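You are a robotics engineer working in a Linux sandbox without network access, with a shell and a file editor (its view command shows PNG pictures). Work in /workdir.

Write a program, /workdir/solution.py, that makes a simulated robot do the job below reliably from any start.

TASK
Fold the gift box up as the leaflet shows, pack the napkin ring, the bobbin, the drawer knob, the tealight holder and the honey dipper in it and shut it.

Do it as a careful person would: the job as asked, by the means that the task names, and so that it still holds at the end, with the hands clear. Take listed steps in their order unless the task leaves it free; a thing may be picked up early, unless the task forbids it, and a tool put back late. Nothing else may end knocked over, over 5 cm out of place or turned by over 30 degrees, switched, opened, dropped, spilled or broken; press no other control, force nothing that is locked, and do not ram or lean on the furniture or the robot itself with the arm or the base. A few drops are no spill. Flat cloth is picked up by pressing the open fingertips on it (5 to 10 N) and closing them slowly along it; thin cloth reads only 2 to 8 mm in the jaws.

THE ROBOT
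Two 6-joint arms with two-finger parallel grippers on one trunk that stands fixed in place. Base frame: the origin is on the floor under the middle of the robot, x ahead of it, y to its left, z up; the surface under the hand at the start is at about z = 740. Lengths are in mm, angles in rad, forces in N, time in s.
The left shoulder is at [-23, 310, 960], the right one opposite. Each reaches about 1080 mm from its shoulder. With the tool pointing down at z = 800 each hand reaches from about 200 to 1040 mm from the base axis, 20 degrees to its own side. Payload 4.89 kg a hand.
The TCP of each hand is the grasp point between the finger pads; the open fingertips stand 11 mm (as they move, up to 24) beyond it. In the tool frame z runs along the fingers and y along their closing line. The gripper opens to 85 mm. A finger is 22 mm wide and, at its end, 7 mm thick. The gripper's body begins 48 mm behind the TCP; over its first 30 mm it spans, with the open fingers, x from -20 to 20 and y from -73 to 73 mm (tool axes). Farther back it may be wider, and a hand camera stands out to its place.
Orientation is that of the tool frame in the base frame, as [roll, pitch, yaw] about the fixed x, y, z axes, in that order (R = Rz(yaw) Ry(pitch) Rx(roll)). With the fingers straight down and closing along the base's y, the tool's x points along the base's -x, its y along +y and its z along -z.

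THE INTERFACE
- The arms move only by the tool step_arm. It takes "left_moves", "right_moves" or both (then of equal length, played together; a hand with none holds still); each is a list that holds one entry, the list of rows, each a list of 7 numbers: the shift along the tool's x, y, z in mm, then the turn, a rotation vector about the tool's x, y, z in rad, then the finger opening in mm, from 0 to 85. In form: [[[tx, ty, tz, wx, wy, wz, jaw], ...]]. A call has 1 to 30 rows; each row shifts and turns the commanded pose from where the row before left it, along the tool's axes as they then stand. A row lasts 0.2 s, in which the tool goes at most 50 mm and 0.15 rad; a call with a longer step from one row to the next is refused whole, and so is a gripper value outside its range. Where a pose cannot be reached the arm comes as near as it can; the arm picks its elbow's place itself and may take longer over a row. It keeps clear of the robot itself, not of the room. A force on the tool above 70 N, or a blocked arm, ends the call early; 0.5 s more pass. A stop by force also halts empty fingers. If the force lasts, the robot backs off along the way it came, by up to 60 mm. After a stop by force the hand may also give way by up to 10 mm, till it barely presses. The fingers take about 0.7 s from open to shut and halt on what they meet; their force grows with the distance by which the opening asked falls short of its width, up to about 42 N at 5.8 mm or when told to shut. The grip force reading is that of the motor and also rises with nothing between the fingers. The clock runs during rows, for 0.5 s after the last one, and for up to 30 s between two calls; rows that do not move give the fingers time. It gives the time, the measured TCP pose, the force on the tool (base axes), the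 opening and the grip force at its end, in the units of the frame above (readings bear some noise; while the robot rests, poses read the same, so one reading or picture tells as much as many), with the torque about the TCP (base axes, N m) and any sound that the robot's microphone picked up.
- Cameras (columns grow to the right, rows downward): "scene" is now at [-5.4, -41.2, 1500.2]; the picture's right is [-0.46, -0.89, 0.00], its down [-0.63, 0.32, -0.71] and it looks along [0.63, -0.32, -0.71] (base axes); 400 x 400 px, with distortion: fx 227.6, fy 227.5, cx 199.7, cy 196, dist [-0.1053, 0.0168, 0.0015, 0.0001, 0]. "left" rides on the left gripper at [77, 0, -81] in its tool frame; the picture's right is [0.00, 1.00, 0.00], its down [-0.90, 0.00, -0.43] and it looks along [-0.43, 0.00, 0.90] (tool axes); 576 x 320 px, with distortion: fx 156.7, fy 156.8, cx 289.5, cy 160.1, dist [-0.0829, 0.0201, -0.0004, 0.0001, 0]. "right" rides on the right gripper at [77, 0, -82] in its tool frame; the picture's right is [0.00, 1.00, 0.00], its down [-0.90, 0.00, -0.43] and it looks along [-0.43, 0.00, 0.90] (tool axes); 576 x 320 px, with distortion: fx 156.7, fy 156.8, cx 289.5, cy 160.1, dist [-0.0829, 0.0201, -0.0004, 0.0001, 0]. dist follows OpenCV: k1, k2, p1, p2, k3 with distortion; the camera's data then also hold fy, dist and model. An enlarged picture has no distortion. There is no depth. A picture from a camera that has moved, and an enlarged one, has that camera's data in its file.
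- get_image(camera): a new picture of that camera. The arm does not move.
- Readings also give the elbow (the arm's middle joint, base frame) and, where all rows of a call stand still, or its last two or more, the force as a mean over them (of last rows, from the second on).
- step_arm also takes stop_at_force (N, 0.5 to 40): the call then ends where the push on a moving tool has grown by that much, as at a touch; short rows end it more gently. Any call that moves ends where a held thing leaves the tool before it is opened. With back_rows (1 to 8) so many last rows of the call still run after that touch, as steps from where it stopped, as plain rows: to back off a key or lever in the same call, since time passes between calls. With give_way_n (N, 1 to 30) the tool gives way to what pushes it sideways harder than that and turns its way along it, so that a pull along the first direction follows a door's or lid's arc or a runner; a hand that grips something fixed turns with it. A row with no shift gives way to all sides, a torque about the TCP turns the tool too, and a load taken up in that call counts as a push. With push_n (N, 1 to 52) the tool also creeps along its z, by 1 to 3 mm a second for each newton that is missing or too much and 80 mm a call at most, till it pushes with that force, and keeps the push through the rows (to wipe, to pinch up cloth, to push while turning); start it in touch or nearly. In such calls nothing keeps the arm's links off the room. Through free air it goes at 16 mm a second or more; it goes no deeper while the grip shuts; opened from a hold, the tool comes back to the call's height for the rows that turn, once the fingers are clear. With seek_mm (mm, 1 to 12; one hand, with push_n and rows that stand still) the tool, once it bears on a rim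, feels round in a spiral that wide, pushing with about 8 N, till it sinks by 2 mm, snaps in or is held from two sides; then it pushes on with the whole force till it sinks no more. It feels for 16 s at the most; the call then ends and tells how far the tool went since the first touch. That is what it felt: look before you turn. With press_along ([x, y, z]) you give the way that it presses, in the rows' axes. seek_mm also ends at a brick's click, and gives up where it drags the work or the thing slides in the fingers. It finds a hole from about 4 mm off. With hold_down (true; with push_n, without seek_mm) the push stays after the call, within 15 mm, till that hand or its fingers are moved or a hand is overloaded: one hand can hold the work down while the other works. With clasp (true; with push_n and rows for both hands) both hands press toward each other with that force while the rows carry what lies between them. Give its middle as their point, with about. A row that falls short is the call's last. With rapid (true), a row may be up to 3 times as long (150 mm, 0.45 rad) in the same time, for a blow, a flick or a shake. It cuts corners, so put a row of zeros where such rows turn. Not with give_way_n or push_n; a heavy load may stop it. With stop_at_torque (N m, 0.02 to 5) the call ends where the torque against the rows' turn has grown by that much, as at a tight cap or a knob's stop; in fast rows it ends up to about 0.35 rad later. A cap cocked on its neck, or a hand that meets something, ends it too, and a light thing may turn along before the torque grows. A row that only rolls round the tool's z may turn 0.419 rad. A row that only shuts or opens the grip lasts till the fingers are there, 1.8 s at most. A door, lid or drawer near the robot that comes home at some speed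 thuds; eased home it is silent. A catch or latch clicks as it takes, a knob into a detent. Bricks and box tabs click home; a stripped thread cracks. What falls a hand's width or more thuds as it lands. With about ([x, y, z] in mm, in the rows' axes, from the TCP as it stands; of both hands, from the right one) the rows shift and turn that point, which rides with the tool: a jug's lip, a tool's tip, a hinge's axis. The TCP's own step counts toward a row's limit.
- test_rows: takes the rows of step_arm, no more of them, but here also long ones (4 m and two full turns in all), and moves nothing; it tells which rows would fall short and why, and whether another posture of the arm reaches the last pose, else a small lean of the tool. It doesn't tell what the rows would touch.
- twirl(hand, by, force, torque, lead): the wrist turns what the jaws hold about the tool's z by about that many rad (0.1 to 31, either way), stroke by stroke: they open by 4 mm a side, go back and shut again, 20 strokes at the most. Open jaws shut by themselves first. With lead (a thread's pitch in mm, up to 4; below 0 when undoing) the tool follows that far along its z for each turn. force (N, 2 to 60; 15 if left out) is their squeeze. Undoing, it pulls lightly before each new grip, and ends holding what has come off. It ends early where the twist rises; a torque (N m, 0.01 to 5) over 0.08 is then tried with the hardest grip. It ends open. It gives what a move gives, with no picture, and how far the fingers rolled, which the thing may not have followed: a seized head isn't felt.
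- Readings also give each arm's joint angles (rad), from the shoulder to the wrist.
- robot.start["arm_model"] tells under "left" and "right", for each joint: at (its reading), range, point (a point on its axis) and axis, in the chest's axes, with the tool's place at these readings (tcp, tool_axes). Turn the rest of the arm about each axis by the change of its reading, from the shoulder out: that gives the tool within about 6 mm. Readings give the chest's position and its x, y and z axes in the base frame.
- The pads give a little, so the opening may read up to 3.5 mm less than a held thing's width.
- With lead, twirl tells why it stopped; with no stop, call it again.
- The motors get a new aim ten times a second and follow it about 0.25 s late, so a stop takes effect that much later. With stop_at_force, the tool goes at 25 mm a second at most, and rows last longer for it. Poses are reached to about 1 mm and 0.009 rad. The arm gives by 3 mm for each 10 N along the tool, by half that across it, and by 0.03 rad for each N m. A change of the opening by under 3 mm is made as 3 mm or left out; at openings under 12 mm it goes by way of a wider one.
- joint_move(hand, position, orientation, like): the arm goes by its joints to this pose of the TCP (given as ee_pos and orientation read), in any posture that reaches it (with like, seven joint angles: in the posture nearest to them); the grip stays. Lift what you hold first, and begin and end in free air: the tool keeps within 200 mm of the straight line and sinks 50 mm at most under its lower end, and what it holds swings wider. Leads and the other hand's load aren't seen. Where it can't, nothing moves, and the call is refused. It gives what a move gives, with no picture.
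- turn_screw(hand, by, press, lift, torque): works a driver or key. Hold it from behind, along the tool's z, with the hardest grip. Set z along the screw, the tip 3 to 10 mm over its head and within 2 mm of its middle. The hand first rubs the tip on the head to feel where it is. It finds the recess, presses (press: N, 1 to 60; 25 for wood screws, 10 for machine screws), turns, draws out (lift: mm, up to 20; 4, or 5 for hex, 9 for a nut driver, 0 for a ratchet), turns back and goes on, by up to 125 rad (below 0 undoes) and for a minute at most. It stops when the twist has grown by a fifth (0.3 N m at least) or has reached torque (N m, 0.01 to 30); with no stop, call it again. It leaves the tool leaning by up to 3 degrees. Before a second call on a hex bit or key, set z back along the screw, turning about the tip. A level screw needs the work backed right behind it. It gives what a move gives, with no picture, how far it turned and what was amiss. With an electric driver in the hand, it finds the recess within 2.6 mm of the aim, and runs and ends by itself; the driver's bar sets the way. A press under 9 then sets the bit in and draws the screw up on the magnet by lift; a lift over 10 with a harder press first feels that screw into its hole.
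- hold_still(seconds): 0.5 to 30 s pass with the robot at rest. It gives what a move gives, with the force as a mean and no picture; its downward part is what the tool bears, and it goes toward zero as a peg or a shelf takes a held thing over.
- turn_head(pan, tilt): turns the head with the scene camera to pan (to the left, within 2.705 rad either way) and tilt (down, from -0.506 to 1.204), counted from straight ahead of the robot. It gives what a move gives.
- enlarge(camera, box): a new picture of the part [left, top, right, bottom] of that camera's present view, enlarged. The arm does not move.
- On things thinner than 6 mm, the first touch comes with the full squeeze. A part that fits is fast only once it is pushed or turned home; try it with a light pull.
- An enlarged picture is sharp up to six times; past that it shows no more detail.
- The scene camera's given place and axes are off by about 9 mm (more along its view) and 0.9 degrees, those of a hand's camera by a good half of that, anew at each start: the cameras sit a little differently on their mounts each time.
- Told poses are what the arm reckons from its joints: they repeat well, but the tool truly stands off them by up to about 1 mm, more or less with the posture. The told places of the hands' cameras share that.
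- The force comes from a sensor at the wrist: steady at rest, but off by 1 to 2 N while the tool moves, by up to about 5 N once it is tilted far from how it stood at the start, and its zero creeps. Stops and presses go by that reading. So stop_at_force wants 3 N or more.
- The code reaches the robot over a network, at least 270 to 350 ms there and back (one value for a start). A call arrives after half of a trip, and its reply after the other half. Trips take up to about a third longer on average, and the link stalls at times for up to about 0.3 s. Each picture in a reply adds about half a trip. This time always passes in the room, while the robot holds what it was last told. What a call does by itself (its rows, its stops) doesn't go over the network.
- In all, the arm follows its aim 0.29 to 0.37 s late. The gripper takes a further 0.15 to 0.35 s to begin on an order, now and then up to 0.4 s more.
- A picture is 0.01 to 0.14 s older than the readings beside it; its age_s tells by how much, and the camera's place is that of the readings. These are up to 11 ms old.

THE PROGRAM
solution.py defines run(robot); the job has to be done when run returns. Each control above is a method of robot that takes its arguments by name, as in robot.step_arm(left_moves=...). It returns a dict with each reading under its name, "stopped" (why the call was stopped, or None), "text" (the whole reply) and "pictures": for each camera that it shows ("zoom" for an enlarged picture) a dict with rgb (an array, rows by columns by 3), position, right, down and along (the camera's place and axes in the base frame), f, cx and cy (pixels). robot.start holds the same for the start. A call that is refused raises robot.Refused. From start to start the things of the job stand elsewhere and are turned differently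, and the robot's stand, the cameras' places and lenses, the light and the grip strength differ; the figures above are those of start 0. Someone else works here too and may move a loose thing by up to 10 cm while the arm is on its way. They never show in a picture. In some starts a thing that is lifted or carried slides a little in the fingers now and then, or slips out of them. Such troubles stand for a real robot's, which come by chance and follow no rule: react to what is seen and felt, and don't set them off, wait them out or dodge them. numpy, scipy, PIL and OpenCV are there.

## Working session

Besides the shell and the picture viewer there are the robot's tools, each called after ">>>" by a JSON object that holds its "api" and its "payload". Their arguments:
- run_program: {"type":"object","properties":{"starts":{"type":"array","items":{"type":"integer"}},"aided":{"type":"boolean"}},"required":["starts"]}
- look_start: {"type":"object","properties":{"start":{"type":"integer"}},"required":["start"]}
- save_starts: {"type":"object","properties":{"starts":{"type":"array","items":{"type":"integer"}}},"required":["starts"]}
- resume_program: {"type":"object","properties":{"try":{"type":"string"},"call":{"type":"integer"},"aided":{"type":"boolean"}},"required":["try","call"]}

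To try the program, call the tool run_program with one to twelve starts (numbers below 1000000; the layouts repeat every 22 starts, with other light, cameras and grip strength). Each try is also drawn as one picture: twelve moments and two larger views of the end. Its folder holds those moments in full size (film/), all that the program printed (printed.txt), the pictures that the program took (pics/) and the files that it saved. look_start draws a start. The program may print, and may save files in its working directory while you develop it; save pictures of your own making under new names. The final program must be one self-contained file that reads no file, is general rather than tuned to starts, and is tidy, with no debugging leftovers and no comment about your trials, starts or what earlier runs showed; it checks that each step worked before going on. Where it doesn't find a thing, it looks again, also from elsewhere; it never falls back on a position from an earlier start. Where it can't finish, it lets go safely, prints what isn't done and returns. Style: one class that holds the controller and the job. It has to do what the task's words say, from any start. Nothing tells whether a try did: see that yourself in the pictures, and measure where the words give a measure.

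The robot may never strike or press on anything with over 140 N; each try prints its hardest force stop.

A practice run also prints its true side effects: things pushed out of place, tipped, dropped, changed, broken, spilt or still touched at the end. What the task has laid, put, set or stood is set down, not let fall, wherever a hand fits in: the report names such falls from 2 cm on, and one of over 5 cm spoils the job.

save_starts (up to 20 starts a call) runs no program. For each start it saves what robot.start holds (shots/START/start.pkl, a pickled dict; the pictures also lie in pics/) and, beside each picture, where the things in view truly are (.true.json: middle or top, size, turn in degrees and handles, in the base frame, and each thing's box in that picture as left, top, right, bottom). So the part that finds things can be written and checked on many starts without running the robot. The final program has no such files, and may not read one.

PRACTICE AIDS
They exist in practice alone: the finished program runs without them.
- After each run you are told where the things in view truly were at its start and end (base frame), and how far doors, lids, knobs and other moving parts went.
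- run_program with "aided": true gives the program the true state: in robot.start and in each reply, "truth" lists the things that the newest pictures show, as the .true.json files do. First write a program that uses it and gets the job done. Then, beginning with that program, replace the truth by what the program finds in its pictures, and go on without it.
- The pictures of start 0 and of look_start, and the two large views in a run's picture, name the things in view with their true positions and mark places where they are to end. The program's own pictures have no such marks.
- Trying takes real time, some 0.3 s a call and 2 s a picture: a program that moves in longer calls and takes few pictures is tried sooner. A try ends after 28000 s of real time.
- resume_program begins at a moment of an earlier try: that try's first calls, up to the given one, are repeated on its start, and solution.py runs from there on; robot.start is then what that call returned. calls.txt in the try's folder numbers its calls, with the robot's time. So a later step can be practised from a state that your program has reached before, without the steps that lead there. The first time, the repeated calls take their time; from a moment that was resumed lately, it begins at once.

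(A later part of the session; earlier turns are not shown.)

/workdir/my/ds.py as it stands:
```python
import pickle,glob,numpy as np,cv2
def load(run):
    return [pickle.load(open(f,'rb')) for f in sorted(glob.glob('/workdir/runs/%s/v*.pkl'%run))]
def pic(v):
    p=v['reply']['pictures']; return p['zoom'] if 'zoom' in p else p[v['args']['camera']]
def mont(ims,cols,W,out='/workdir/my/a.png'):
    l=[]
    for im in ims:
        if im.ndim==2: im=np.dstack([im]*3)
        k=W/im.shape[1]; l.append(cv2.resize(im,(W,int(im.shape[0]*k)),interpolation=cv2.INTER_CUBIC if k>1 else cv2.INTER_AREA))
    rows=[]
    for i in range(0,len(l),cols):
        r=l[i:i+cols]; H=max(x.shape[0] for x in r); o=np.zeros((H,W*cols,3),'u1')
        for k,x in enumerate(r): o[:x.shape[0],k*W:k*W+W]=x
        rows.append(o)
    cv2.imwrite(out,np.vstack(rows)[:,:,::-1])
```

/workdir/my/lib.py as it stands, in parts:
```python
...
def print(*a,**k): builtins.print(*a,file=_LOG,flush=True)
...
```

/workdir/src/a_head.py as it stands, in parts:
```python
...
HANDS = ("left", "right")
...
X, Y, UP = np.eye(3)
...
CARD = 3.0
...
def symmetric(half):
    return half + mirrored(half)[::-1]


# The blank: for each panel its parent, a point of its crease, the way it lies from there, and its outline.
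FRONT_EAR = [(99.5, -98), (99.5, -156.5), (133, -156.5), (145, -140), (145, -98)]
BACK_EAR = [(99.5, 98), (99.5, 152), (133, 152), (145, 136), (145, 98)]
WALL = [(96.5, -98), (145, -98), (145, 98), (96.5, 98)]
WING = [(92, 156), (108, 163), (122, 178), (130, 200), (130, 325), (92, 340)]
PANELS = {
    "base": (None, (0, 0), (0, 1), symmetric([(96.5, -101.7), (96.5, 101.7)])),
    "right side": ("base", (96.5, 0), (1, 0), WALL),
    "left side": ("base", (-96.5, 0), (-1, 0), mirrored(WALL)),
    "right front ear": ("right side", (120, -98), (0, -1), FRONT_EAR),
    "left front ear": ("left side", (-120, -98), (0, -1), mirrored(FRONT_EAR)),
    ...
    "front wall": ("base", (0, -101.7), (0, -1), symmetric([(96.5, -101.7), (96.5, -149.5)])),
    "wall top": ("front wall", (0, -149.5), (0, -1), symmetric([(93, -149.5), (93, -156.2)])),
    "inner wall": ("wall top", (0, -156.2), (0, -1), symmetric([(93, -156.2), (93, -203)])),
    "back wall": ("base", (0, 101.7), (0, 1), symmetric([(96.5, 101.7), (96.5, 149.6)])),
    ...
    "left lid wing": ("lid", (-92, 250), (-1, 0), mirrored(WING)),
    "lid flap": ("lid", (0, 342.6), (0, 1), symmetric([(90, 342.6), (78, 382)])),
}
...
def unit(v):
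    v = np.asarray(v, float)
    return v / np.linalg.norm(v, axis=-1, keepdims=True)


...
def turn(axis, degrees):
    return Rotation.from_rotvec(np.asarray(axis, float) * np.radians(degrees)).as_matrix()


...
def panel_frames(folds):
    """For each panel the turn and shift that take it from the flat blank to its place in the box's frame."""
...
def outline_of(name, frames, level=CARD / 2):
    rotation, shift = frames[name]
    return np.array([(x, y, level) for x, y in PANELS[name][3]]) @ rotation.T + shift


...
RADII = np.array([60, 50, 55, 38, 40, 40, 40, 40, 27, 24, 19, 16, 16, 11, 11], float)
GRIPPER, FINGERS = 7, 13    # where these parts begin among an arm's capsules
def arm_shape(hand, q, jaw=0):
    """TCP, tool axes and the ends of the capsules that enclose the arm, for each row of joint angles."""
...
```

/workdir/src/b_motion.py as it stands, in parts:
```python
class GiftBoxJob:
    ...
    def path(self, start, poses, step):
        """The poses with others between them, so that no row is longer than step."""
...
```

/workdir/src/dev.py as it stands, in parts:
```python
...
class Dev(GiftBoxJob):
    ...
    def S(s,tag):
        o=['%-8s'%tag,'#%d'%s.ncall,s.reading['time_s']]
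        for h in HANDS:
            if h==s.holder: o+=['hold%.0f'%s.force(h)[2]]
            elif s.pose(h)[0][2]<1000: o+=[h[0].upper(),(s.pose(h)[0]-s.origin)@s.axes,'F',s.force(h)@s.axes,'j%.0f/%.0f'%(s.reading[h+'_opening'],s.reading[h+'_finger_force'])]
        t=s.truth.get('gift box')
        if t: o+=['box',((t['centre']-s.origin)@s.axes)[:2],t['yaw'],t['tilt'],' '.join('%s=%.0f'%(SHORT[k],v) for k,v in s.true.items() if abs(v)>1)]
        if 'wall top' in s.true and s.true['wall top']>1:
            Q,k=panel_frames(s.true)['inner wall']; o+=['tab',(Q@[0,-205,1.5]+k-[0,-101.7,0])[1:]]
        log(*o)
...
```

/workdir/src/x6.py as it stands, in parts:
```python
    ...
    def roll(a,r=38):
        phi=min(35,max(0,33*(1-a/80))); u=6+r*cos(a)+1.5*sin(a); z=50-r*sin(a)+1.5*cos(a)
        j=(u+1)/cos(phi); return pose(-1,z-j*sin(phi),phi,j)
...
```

```bash
cd /workdir/src; cat > a_see.py <<'E'
AROUND = unit([p for p in itertools.product((-1, 0, 1), repeat=3) if any(p)])


def camera_pose(view, mount):
    return view["place"] + view["axes"] @ mount[:3], view["axes"] @ Rotation.from_rotvec(mount[3:]).as_matrix()


def project(view, mount, points):
    """Columns and rows at which points show in a picture."""
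    place, axes = camera_pose(view, mount)
    local = (points - place) @ axes
    return view["f"] * local[..., :2] / np.maximum(local[..., 2:], 5) + view["centre"]


def sample(image, pixels, border=0):
    pixels = np.clip(pixels, -1e4, 1e4).astype(np.float32)
    return cv2.remap(image, pixels[..., 0], pixels[..., 1], cv2.INTER_LINEAR, borderValue=border)


def shadow(view, mount, solids, scale=1):
    """The part of a picture that convex solids, given by their corners, cover."""
    place, axes = camera_pose(view, mount)
    mask = np.zeros(np.multiply(view["rgb"].shape[:2], scale), np.uint8)
    for corners in solids:
        corners = corners[(corners - place) @ axes[:, 2] > 12]
        if len(corners) > 2:
            pixels = (project(view, mount, corners) + 0.5) * scale - 0.5
            cv2.fillConvexPoly(mask, cv2.convexHull(np.round(8 * pixels).astype(np.int32)), 1, shift=3)
    return mask


def warmth(rgb):
    """How far toward the brown of card and wood each pixel's colour lies; the table and the floor are at or below 0."""
    return (rgb[..., 0] - rgb[..., 2]) / (rgb.sum(-1) + 30)


def panel_solids(frames):
    return [np.vstack([outline_of(name, frames, level) for level in (0, CARD)]) for name in PANELS]


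@functools.cache
def rim_points():
    """Points along the edges of both faces of each panel: its index, the point, and a point just further on."""
    rows = []
    for index, (*_, outline) in enumerate(PANELS.values()):
        for a, b, level in ((np.array(a), np.array(b), level) for a, b in zip(outline, np.roll(outline, 1, 0)) for level in (0, CARD)):
            count = int(np.linalg.norm(b - a) / 4)
            for k in (np.arange(count) + 0.5) / max(count, 1):
                rows.append([index, *(a + k * (b - a)), level, *(a + k * (b - a) + unit(b - a)), level])
    rows = np.array(rows)
    return rows[:, 0].astype(int), rows[:, 1:4], rows[:, 4:]


def placed(frames, panels, points):
    rotations, shifts = (np.array([frames[name][k] for name in PANELS])[panels] for k in (0, 1))
    return np.einsum("nij,nj->ni", rotations, points) + shifts


def match_outline(view, mount, frames, reach):
    """Pairs points on the box's outline with the card's edge, sought up to reach pixels off.

    Returns their indices among the rim points, outward normals and edge pixels, and how many points were sought.
    """
    panels, points, further = rim_points()
    pixels = project(view, mount, placed(frames, panels, points))
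    along = project(view, mount, placed(frames, panels, further)) - pixels
    normals = unit(along[:, ::-1] * [1, -1] + 1e-9)
    cover = shadow(view, mount, panel_solids(frames), 3)

    def covered(offsets):
        return sample(cover, 3 * (pixels[:, None] + normals[:, None] * np.reshape(offsets, (-1, 1))) + 1, 1) > 0
    normals[covered([1.5])[:, 0]] *= -1
    keep = ~covered([0.6, 1.5, 3, 5]).any(1) & covered([-0.8, -1.5]).all(1) & (np.linalg.norm(along, axis=1) > 0.15)
    keep &= sample(view["clear"], pixels[:, None] + normals[:, None] * np.c_[[-3, 0, 3]]).all(1)
    index, pixels, normals = np.flatnonzero(keep), pixels[keep], normals[keep]
    if not len(index):
        return index, normals, pixels, 0
    steps = np.arange(-reach - 2, reach + 2.1, 0.5)
    lines = pixels[:, None] + normals[:, None] * steps[:, None]
    colours, clear = sample(view["rgb"], lines), sample(view["clear"], lines)
    brown, warm = colours[..., 0] - colours[..., 2], warmth(colours)
    fall = brown[:, 2:-6] - brown[:, 6:-2]
    valid = (warm[:, :-8] - warm[:, 8:] > 0.07) & (warm[:, :-8] > 0.08) & (warm[:, 8:] < 0.09) & (clear[:, :-8] & clear[:, 8:] > 0)
    steps = steps[4:-4]
    peak = np.where(valid, fall * (1.3 - np.abs(steps) / reach), 0).argmax(1)
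    near = np.abs(np.arange(len(steps)) - peak[:, None]) <= 4
    weights = np.maximum(fall - 0.5 * (fall * near).max(1, keepdims=True), 0) * near
    found = valid.any(1) & (weights.sum(1) > 0)
    offsets = (weights[found] @ steps) / weights[found].sum(1)
    return index[found], normals[found], pixels[found] + normals[found] * offsets[:, None], len(index)
E
cat > /workdir/my/p1.py <<'E'
import sys,time; sys.path.insert(0,'/workdir/my')
from ds import *
exec(open('/workdir/src/a_head.py').read()); exec(open('/workdir/src/a_see.py').read())
np.set_printoptions(precision=2,suppress=True,linewidth=200)
def mkview(v):
    p=pic(v); r=v['reading']; view={'camera':v['args']['camera'],'rgb':cv2.GaussianBlur(p['rgb'].astype(np.float32),(0,0),0.7),'place':np.array(p['position']),'axes':np.column_stack([p[k] for k in ('right','down','along')]),'f':p['f'],'centre':np.array([p['cx'],p['cy']])}
    solids=[]
    for h in HANDS:
        ends=arm_shape(h,np.array(r[h+'_joint angles']),r[h+'_opening'])[2][0]
        for k,(e,rad) in enumerate(zip(ends,RADII)):
            if h!=view['camera'] or k>=FINGERS-2: solids.append((e[:,None]+(rad+3)*AROUND).reshape(-1,3))
    view['clear']=1-shadow(view,np.zeros(6),solids)
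    return view
def world(folds,origin,axes):
    return {n:(axes@R,origin+axes@t) for n,(R,t) in panel_frames(folds).items()}
def fit(views,origin,axes,folds,mounts,reaches=(10,5,2.5,2.5)):
    cams=sorted({v['camera'] for v in views})
    sig=np.r_[50,50,1,10,np.tile([4,4,4,.008,.008,.008],len(cams))]
    def state(x):
        x=x*sig
        return world(folds,origin+x[:3],turn(UP,x[3])@axes),{c:mounts[c]+x[4+6*k:10+6*k] for k,c in enumerate(cams)}
    x=np.zeros(len(sig)); panels,points,_=rim_points()
    for reach in reaches:
        F,M=state(x); ms=[match_outline(v,M[v['camera']],F,reach) for v in views]
        def res(x):
            F,M=state(x)
            return np.concatenate([((project(v,M[v['camera']],placed(F,panels[i],points[i]))-e)*n).sum(1) for v,(i,n,e,_) in zip(views,ms)])
        for it in range(3):
            r=res(x); J=np.column_stack([(res(x+d)-r)/1e-3 for d in 1e-3*np.eye(len(x))])
            w=0.3/(1+(r/(0.25*reach))**2)
            x=x-np.linalg.solve(J.T@(J*w[:,None])+np.eye(len(x)),J.T@(w*r)+x)
    return x*sig,state(x),ms,res(x)
if __name__=='__main__':
  acc=[];out=[];R=[]
  for n in (0,1,3,4,5,6,7,10,12,13,16,18):
    V=load('061_start%d'%n); views=[mkview(v) for v in V if 'box' in v['args'] and v['tag']!='scene']
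    t=time.time(); x,(F,M),ms,r=fit(views,V[0]['origin'],V[0]['axes'],{},{h:np.zeros(6) for h in HANDS})
    print(n,x[:4],'L',M['left'][:3],np.degrees(M['left'][3:]),'R',M['right'][:3],np.degrees(M['right'][3:]),[(len(m[0]),m[3]) for m in ms],'mad %.2f'%np.median(abs(r)),'%.1fs'%(time.time()-t))
    g=np.stack(np.meshgrid(np.arange(-220,400,.4),np.arange(-160,160,.4)),-1); P=np.dstack([g[...,1],g[...,0],np.full(g.shape[:2],3.)])@F['base'][0].T+F['base'][1]
    for v in views[:2]:
        px=project(v,M['left'],P); acc.append((sample(v['rgb'],px),sample(v['clear'],px)))
    if n in(16,0):
      for v,m in zip(views[::3],ms[::3]):
        im=cv2.resize(v['rgb'],None,fx=2,fy=2)*(0.5+0.5*cv2.resize(v['clear'],None,fx=2,fy=2))[...,None]
        for e in m[2]: cv2.circle(im,tuple(int(k) for k in 2*e+1),1,(255,0,0),-1)
        out.append(im.astype('u1'))
  mont(out,2,900)
  A=sum(a*c[...,None] for a,c in acc)/np.maximum(sum(c.astype(float) for a,c in acc),1)[...,None]
  np.save('/workdir/my/avg.npy',A)
E
cd ../my; python3 p1.py
```

```text
0 [0.29 0.34 0.42 0.02] L [-2.71  3.92  3.3 ] [-0.25 -0.46  0.32] R [5.12 3.29 6.87] [-0.57  0.06 -0.18] [(432, 461), (384, 395), (189, 191), (445, 452)] mad 0.56 0.2s
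1 [-1.18  2.01  0.2  -0.03] L [-1.36  3.15 -1.45] [0.13 0.46 0.02] R [-6.8   1.26  1.01] [ 0.48  0.07 -0.41] [(439, 466), (439, 464), (208, 213), (440, 449)] mad 0.66 0.2s
3 [-0.39 -1.33 -0.39  0.04] L [  1.07   1.13 -10.97] [0.41 0.54 0.06] R [2.42 2.84 0.28] [0.11 0.34 0.11] [(425, 472), (369, 392), (195, 217), (407, 433)] mad 0.58 0.2s
4 [-0.77 -0.07 -0.28  0.05] L [ 4.64  8.35 -7.25] [ 0.6  -0.47  0.25] R [ 4.7  -2.68  4.44] [ 0.02 -0.2  -0.16] [(438, 466), (422, 461), (170, 173), (429, 449)] mad 0.65 0.2s
5 [ 1.12  0.69 -0.34  0.15] L [2.1  3.47 0.97] [ 0.62 -0.05 -0.08] R [ 0.25 -4.34 -5.49] [0.14 0.01 0.03] [(447, 475), (418, 452), (256, 262), (546, 552)] mad 0.59 0.2s
6 [ 0.29 -0.99 -0.39  0.15] L [-6.39 -0.27 -1.49] [ 0.32  0.22 -0.14] R [ 0.08  0.5  -7.82] [0.38 0.67 0.71] [(445, 467), (427, 461), (243, 258), (539, 554)] mad 0.64 0.2s
7 [-0.57 -0.44 -0.19  0.02] L [-2.02 -0.58 -3.63] [ 0.41  0.19 -0.55] R [-3.92 -0.76 -3.09] [ 0.11 -0.41  0.14] [(445, 466), (435, 462), (206, 219), (441, 454)] mad 0.74 0.2s
10 [ 0.31  1.3  -0.65  0.06] L [ 2.64  3.63 -7.27] [ 0.33 -0.2   0.4 ] R [ 0.88  1.59 -2.67] [-0.09 -0.15  0.31] [(442, 469), (428, 459), (263, 270), (433, 445)] mad 0.54 0.2s
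12 [ 0.45 -0.14 -0.34 -0.08] L [ -1.08   2.5  -12.33] [ 0.41  0.15 -0.13] R [ 0.5  -0.8  -1.92] [0.11 0.   0.15] [(437, 470), (431, 462), (219, 224), (302, 330)] mad 0.64 0.2s
13 [-0.59 -0.77 -0.65 -0.04] L [-3.41 -2.05 -3.54] [0.68 0.39 0.19] R [ -2.38   4.74 -10.48] [-0.12  0.2  -0.28] [(449, 463), (425, 433), (200, 205), (540, 550)] mad 0.66 0.2s
16 [-0.27 -0.83  0.13 -0.12] L [-1.57  3.25  3.74] [ 0.27 -0.21 -0.21] R [-1.36  1.98 -5.33] [-0.06 -0.13  0.04] [(445, 468), (427, 457), (194, 200), (345, 352)] mad 0.70 0.2s
18 [ 0.7  -0.1  -0.19  0.  ] L [-0.7  -2.1   9.64] [ 0.26 -0.04  0.45] R [  0.92  -1.17 -12.74] [0.12 0.57 0.49] [(463, 471), (362, 367), (251, 258), (538, 552)] mad 0.62 0.2s
```

View /workdir/my/a.png

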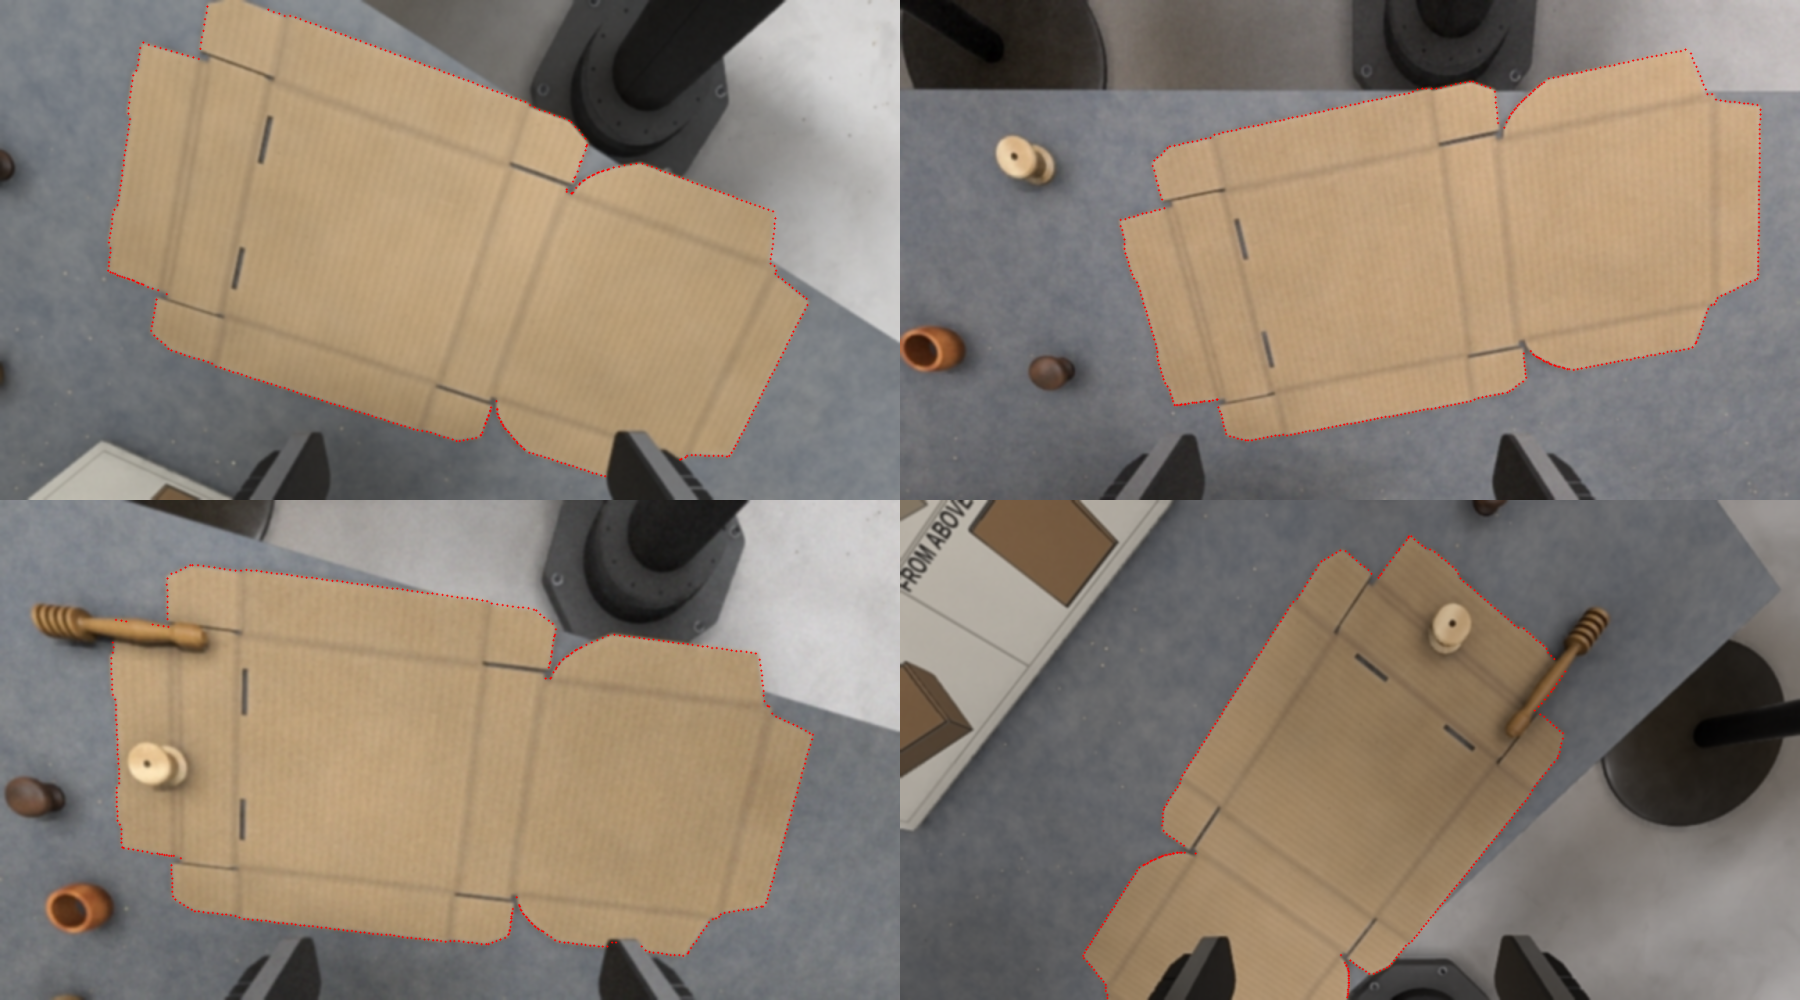

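```bash
cd /workdir/my; cat > p2.py <<'E'
exec(open('/workdir/my/p1.py').read().split("if __name__")[0])
A=np.load('avg.npy'); A=(A+A[::-1][np.r_[0,0:len(A)-1]])/2
im=A[:420].clip(0,255).astype('u1').copy()
im=cv2.resize(im,None,fx=2.4,fy=2.4,interpolation=cv2.INTER_CUBIC)
f=lambda x,y:(int(((y+220)/.4+.5)*2.4-.5),int(((x+160)/.4+.5)*2.4-.5))
for n,p in PANELS.items():
    cv2.polylines(im,[np.array([f(*q) for q in p[3]])],True,(255,0,0),1)
for y in range(-220,400,20): cv2.putText(im,str(y),f(-152,y),0,.45,(255,255,0),1); cv2.line(im,f(-160,y),f(-150,y),(255,255,0))
mont([im[:,:1860],im[:,1860:]],1,1860)
E
python3 p2.py
```

```text
(no output)
```

View /workdir/my/a.png

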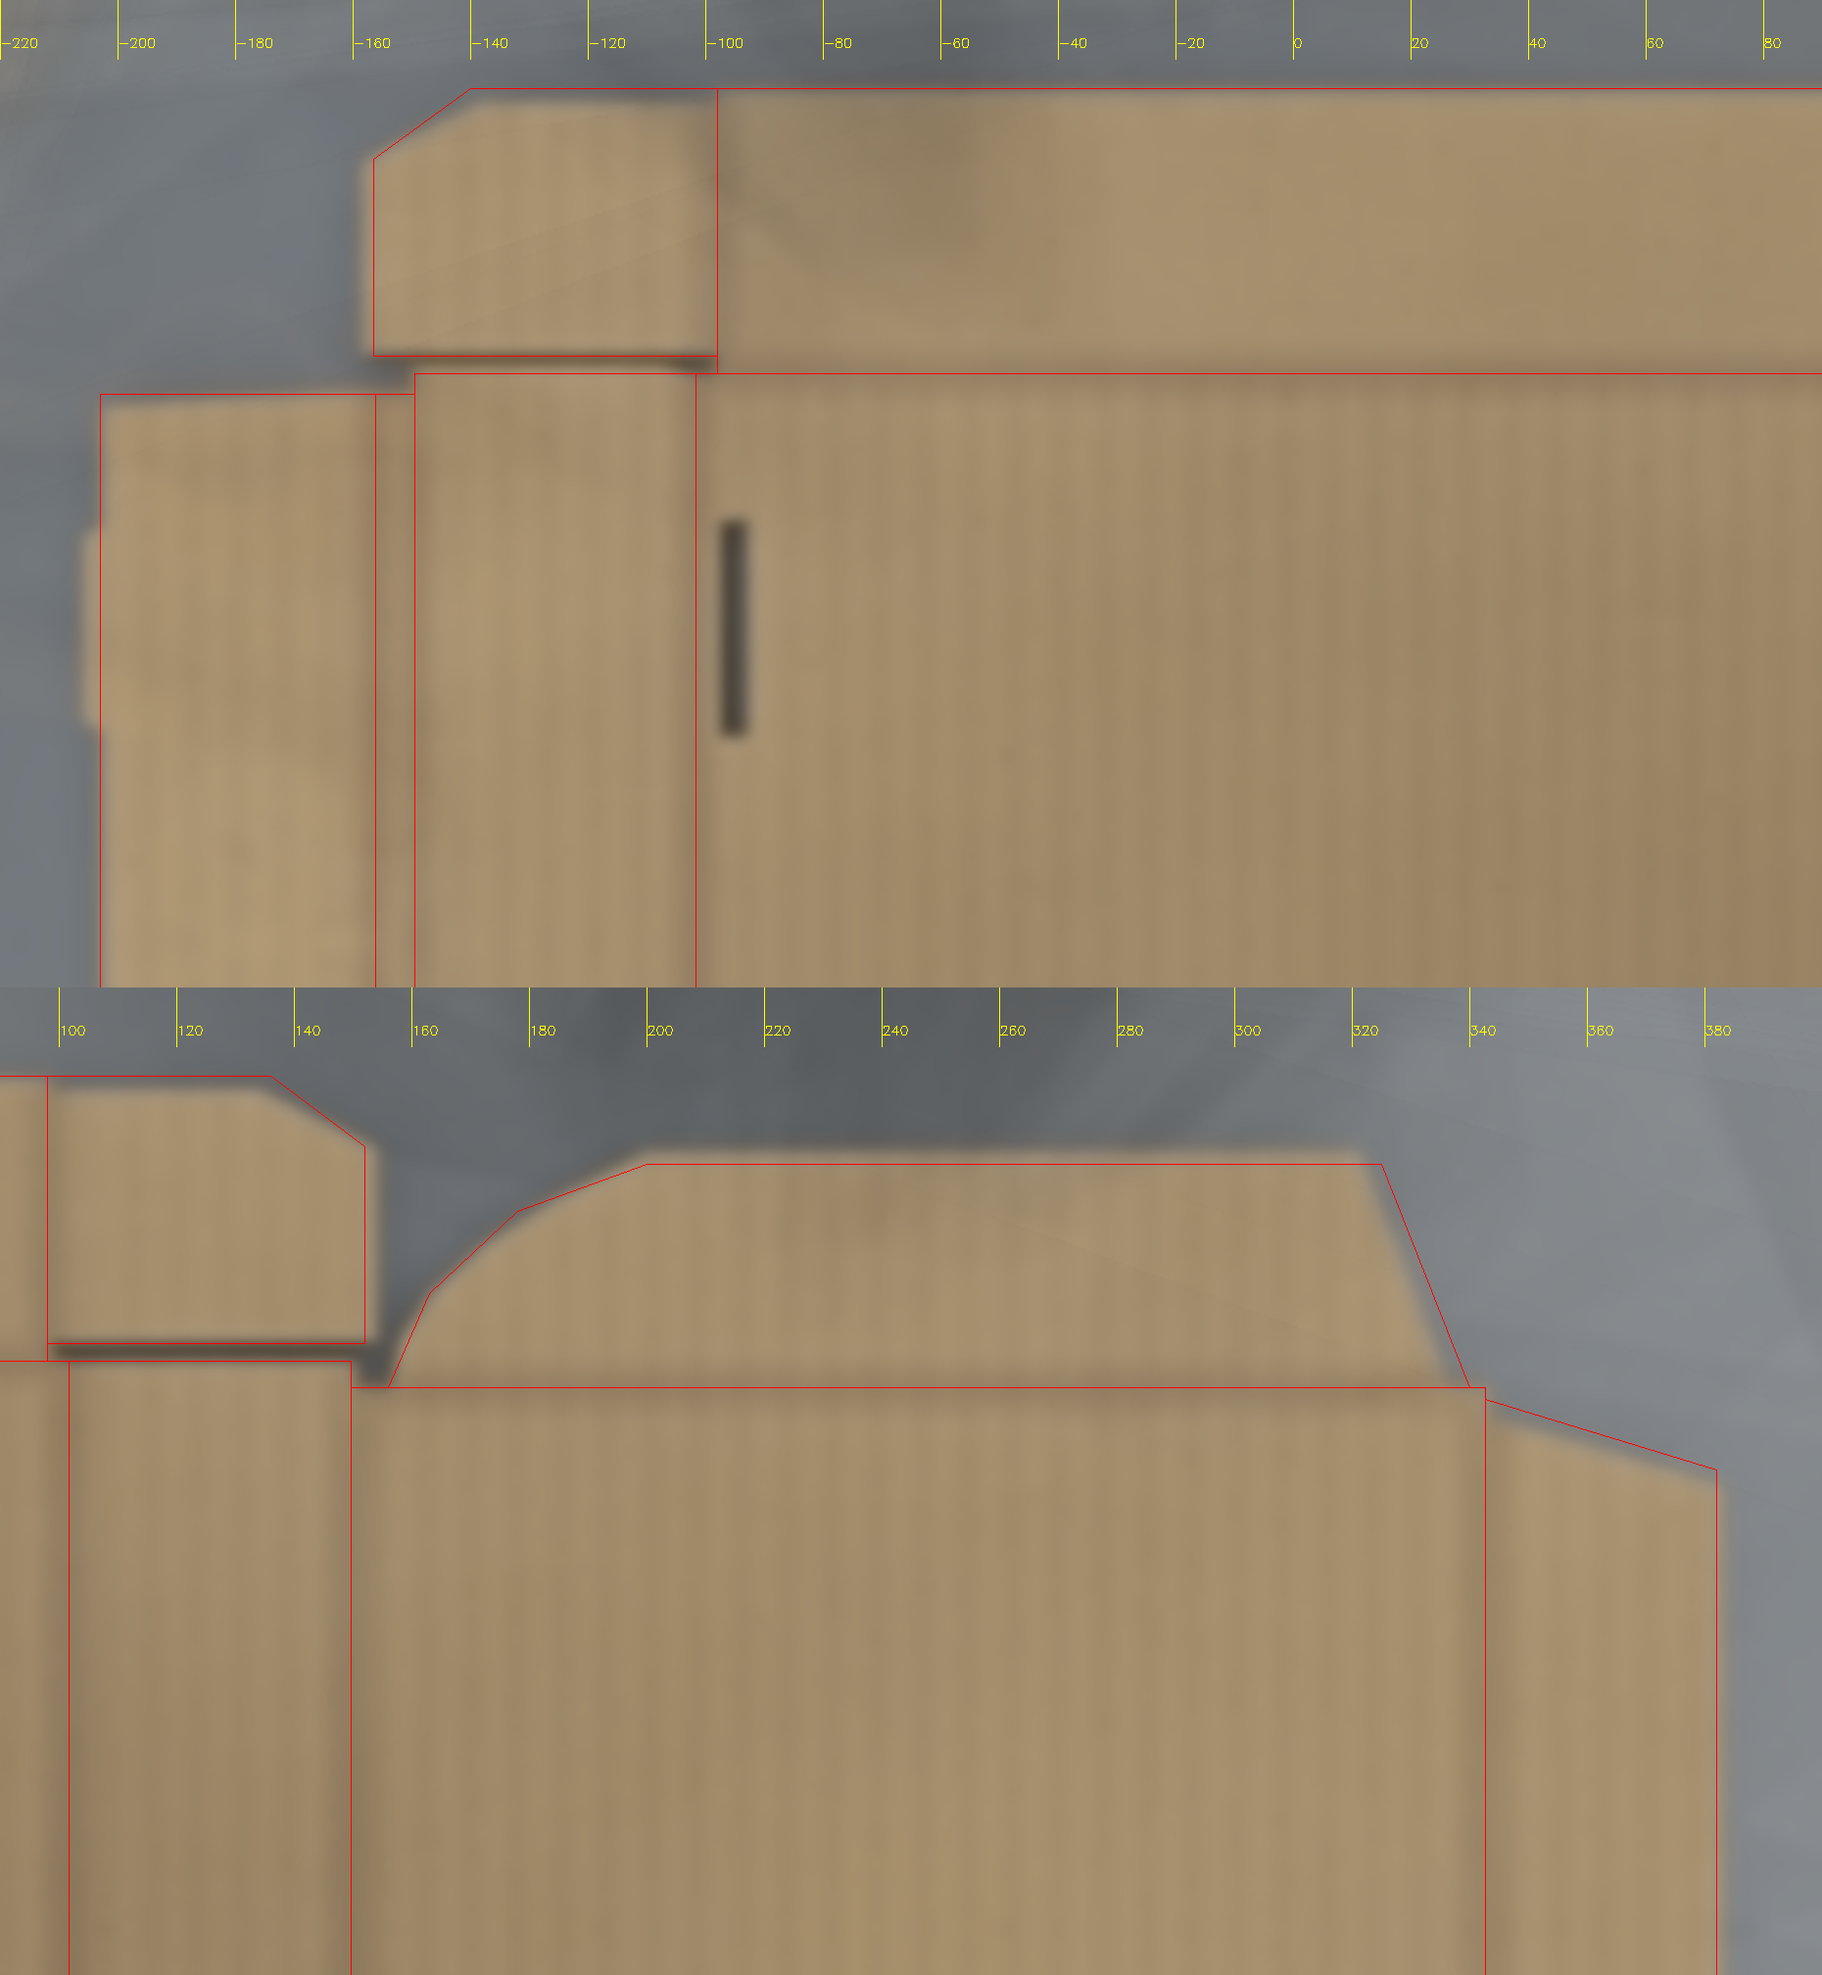

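```bash
cd /workdir/src; python3 - <<'E'
s=open('a_head.py').read()
import re
s=s.replace("FRONT_EAR = [(99.5, -98), (99.5, -156.5), (133, -156.5), (145, -140), (145, -98)]","FRONT_EAR = [(100.2, -98), (100.2, -158.3), (133, -158.3), (142.7, -139), (142.7, -98)]")
s=s.replace("BACK_EAR = [(99.5, 98), (99.5, 152), (133, 152), (145, 136), (145, 98)]","BACK_EAR = [(100.2, 98), (100.2, 154.3), (133, 154.3), (142.7, 134.5), (142.7, 98)]")
s=s.replace("WALL = [(96.5, -98), (145, -98), (145, 98), (96.5, 98)]","WALL = [(96.5, -98), (144.4, -98), (144.4, 98), (96.5, 98)]")
s=s.replace("WING = [(92, 156), (108, 163), (122, 178), (130, 200), (130, 325), (92, 340)]","WING = [(92, 156), (107, 162.5), (121, 177), (132.4, 199.5), (132.4, 321.5), (92, 336.5)]")
s=s.replace("symmetric([(93, -149.5), (93, -156.2)])","symmetric([(92.5, -149.5), (92.5, -156.2)])").replace("symmetric([(93, -156.2), (93, -203)])","symmetric([(92.5, -156.2), (90.3, -203.3)])")
s=s.replace("symmetric([(90, 342.6), (78, 382)])","symmetric([(86.5, 342.6), (76, 383)])")
open('a_head.py','w').write(s)
E
cd ../my; cat > p3.py <<'E'
exec(open('/workdir/my/p1.py').read().split("if __name__")[0])
import collections,json
D=collections.defaultdict(list); panels,points,further=rim_points(); names=list(PANELS)
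for n in (0,1,3,4,5,6,7,10,12,13,16,18):
    V=load('061_start%d'%n); views=[mkview(v) for v in V if 'box' in v['args'] and v['tag']!='scene']
    x,(F,M),ms,r=fit(views,V[0]['origin'],V[0]['axes'],{},{h:np.zeros(6) for h in HANDS})
    print(n,x[:4],'L',M['left'][:3],np.degrees(M['left'][3:]),'R',M['right'][:3],np.degrees(M['right'][3:]),'mad %.2f'%np.median(abs(r)))
    k=0
    for v,(i,nn,e,_) in zip(views,ms):
        d=np.linalg.norm(placed(F,panels[i],points[i])-v['place'],axis=1)
        for j,dd in zip(i,d):
            D[(names[panels[j]].replace('left ','').replace('right ',''),tuple(abs((further[j]-points[j]).round(2)[:2])))].append(-r[k]*dd/v['f']); k+=1
for k,v in D.items(): print(k,len(v),'%.2f %.2f'%(np.median(v),np.std(v)))
P=collections.defaultdict(list)
for n in range(22):
  for f in glob.glob('/workdir/shots/%d/pics/*scene*.true.json'%n):
    T=json.load(open(f)); T=T if isinstance(T,list) else T['things']; T={t['name']:t for t in T}
    if 'gift box' not in T: continue
    g=T['gift box']; B=turn(UP,g['yaw'])
    for k,t in T.items():
        if 'pivot' in t: P[k].append((np.array(t['pivot'])-g['centre'])@B)
for k,v in P.items(): print(k,len(v),np.mean(v,0))
E
python3 p3.py
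```

```text
0 [ 0.37  0.06 -0.16 -0.08] L [-2.57  2.67  3.5 ] [-0.45 -0.53  0.41] R [1.43 3.64 8.31] [-0.52  0.42 -0.04] mad 0.26
1 [-1.05  2.03 -0.33  0.07] L [-0.98  1.91 -0.9 ] [-0.06  0.44 -0.  ] R [-6.44 -2.1   1.32] [ 0.07  0.04 -0.54] mad 0.21
3 [-0.36 -1.61 -0.79 -0.02] L [  0.47   2.27 -10.44] [0.55 0.59 0.13] R [1.58 0.36 0.97] [-0.17  0.46  0.17] mad 0.24
4 [-0.53 -0.13 -0.56  0.1 ] L [ 5.84  7.3  -6.89] [ 0.44 -0.56  0.14] R [ 1.08 -0.91  6.01] [ 0.24  0.21 -0.28] mad 0.19
5 [ 1.21  0.64 -0.32  0.18] L [2.86 2.63 0.89] [ 0.47 -0.14 -0.11] R [ 5.24 -5.83 -4.96] [-0.05 -0.46 -0.34] mad 0.23
6 [ 0.29 -1.09 -0.75  0.06] L [-6.63 -1.57 -1.32] [ 0.11  0.22 -0.06] R [ 4.98  0.24 -6.69] [0.35 0.2  0.53] mad 0.21
7 [-0.59 -0.41 -0.46  0.04] L [-1.62 -1.95 -3.33] [ 0.2   0.14 -0.55] R [ 0.03 -1.26 -2.16] [ 0.08 -0.83  0.1 ] mad 0.19
10 [ 0.39  1.28 -0.67  0.09] L [ 2.69  2.18 -7.54] [ 0.09 -0.19  0.41] R [ 1.81 -2.53 -2.84] [-0.57 -0.24  0.36] mad 0.25
12 [ 0.66 -0.14 -0.54 -0.05] L [ -0.42   1.38 -12.05] [ 0.23  0.05 -0.13] R [ 0.21  0.27 -0.24] [0.31 0.05 0.12] mad 0.18
13 [-0.67 -0.82 -0.77 -0.12] L [-2.9  -2.91 -3.18] [0.55 0.28 0.25] R [ 2.04  4.57 -9.62] [-0.15 -0.24 -0.54] mad 0.20
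16 [-0.04 -0.8  -0.36 -0.02] L [-0.85  1.66  3.8 ] [ 0.01 -0.29 -0.21] R [-0.61  1.03 -3.84] [-0.03 -0.22  0.28] mad 0.21
18 [ 0.65  0.08 -0.19 -0.08] L [-1.4  -4.85  9.02] [-0.19  0.02  0.52] R [  4.45  -3.02 -12.47] [-0.12  0.18  0.28] mad 0.21
('side', (np.float64(0.0), np.float64(1.0))) 4443 0.25 0.26
('front ear', (np.float64(1.0), np.float64(0.0))) 869 -0.09 0.43
('front ear', (np.float64(0.45), np.float64(0.89))) 459 -0.45 0.46
('front ear', (np.float64(0.0), np.float64(1.0))) 1017 -0.03 0.46
('back ear', (np.float64(1.0), np.float64(0.0))) 636 -0.30 0.43
('back ear', (np.float64(0.44), np.float64(0.9))) 369 -0.39 0.32
('back ear', (np.float64(0.0), np.float64(1.0))) 744 0.07 0.34
('front wall', (np.float64(1.0), np.float64(0.0))) 42 1.07 0.39
('wall top', (np.float64(0.0), np.float64(1.0))) 36 1.51 0.34
('inner wall', (np.float64(0.05), np.float64(1.0))) 1168 1.16 0.60
('inner wall', (np.float64(1.0), np.float64(0.0))) 2348 -0.58 1.60
('back wall', (np.float64(1.0), np.float64(0.0))) 20 1.13 0.25
('lid', (np.float64(0.0), np.float64(1.0))) 208 1.25 0.42
('lid', (np.float64(1.0), np.float64(0.0))) 65 1.10 0.24
('lid wing', (np.float64(0.92), np.float64(0.4))) 209 0.62 0.31
('lid wing', (np.float64(0.69), np.float64(0.72))) 690 0.22 0.56
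('lid wing', (np.float64(0.45), np.float64(0.89))) 591 -0.53 0.43
('lid wing', (np.float64(0.0), np.float64(1.0))) 1964 -0.26 0.38
('lid wing', (np.float64(0.94), np.float64(0.35))) 630 -0.26 0.51
('lid flap', (np.float64(0.25), np.float64(0.97))) 673 0.53 0.68
('lid flap', (np.float64(1.0), np.float64(0.0))) 1215 -0.09 0.24
gift box left lid wing 21 [-91.83 246.45  -0.33]
gift box left back ear 22 [-121.21   98.31    0.  ]
gift box lid 21 [ -0.06 149.63  -0.33]
gift box back wall 22 [ -0.12 101.73   0.  ]
gift box left side 20 [-96.47   0.19   0.  ]
gift box lid flap 16 [  0.18 342.61  -0.25]
gift box left front ear 13 [-121.22  -98.11    0.  ]
gift box inner wall 4 [   0.31 -156.15    0.  ]
gift box right lid wing 18 [ 91.98 246.5   -0.28]
gift box right back ear 19 [121.34  98.19   0.  ]
gift box right side 14 [96.46 -0.03  0.  ]
gift box front wall 4 [  -0.46 -101.8     0.  ]
gift box wall top 4 [  -0.16 -149.55    0.  ]
gift box right front ear 1 [121.63 -98.54   0.  ]
```

```bash
cd /workdir/src; python3 - <<'E'
s=open('a_head.py').read()
s=s.replace("144.4","144.6").replace("132.4","132.2").replace("(92.5, -149.5), (92.5, -156.2)","(93.5, -149.5), (93.5, -156.2)").replace("(92.5, -156.2), (90.3, -203.3)","(93.5, -156.2), (91.4, -202.8)").replace("(86.5, 342.6), (76, 383)","(87, 342.6), (76.5, 383)").replace("154.3","154").replace("(133, ","(132.6, ")
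open('a_head.py','w').write(s)
E
cd ../my; cat > p4.py <<'E'
exec(open('/workdir/my/p1.py').read().split("if __name__")[0])
out=[]
for n in (0,1,3,4,12,16):
    V=load('061_start%d'%n); views=[mkview(v) for v in V if 'box' in v['args'] and v['tag']!='scene']
    x,(F,M),ms,r=fit(views,V[0]['origin'],V[0]['axes'],{},{h:np.zeros(6) for h in HANDS})
    g=np.stack(np.meshgrid(np.arange(-600,800,2.5),np.arange(-350,650,2.5)),-1); P=np.dstack([g[...,1],g[...,0],np.full(g.shape[:2],0.)])@F['base'][0].T+F['base'][1]
    acc=[]
    for v in V:
        if 'box' in v['args'] or v['tag']=='scene': continue
        p=pic(v); K=np.array([[p['f'],0,p['cx']],[0,p['fy'],p['cy']],[0,0,1]]); p['rgb']=cv2.undistort(p['rgb'],K,np.array(p['dist'])); w=mkview(v)
        px=project(w,M[w['camera']],P); c=sample(w['rgb'],px); ok=sample(w['clear'],px)*(c.sum(-1)>120)
        acc.append(np.where(ok[...,None]>0,c,np.nan))
    import warnings; warnings.simplefilter('ignore')
    A=np.nan_to_num(np.nanmedian(acc,0)); out+=[A.astype('u1'),np.clip(128-2500*warmth(cv2.GaussianBlur(A,(0,0),1.5)),0,255).astype('u1')]
mont(out,4,480)
E
python3 p4.py
```

```text
(no output)
```

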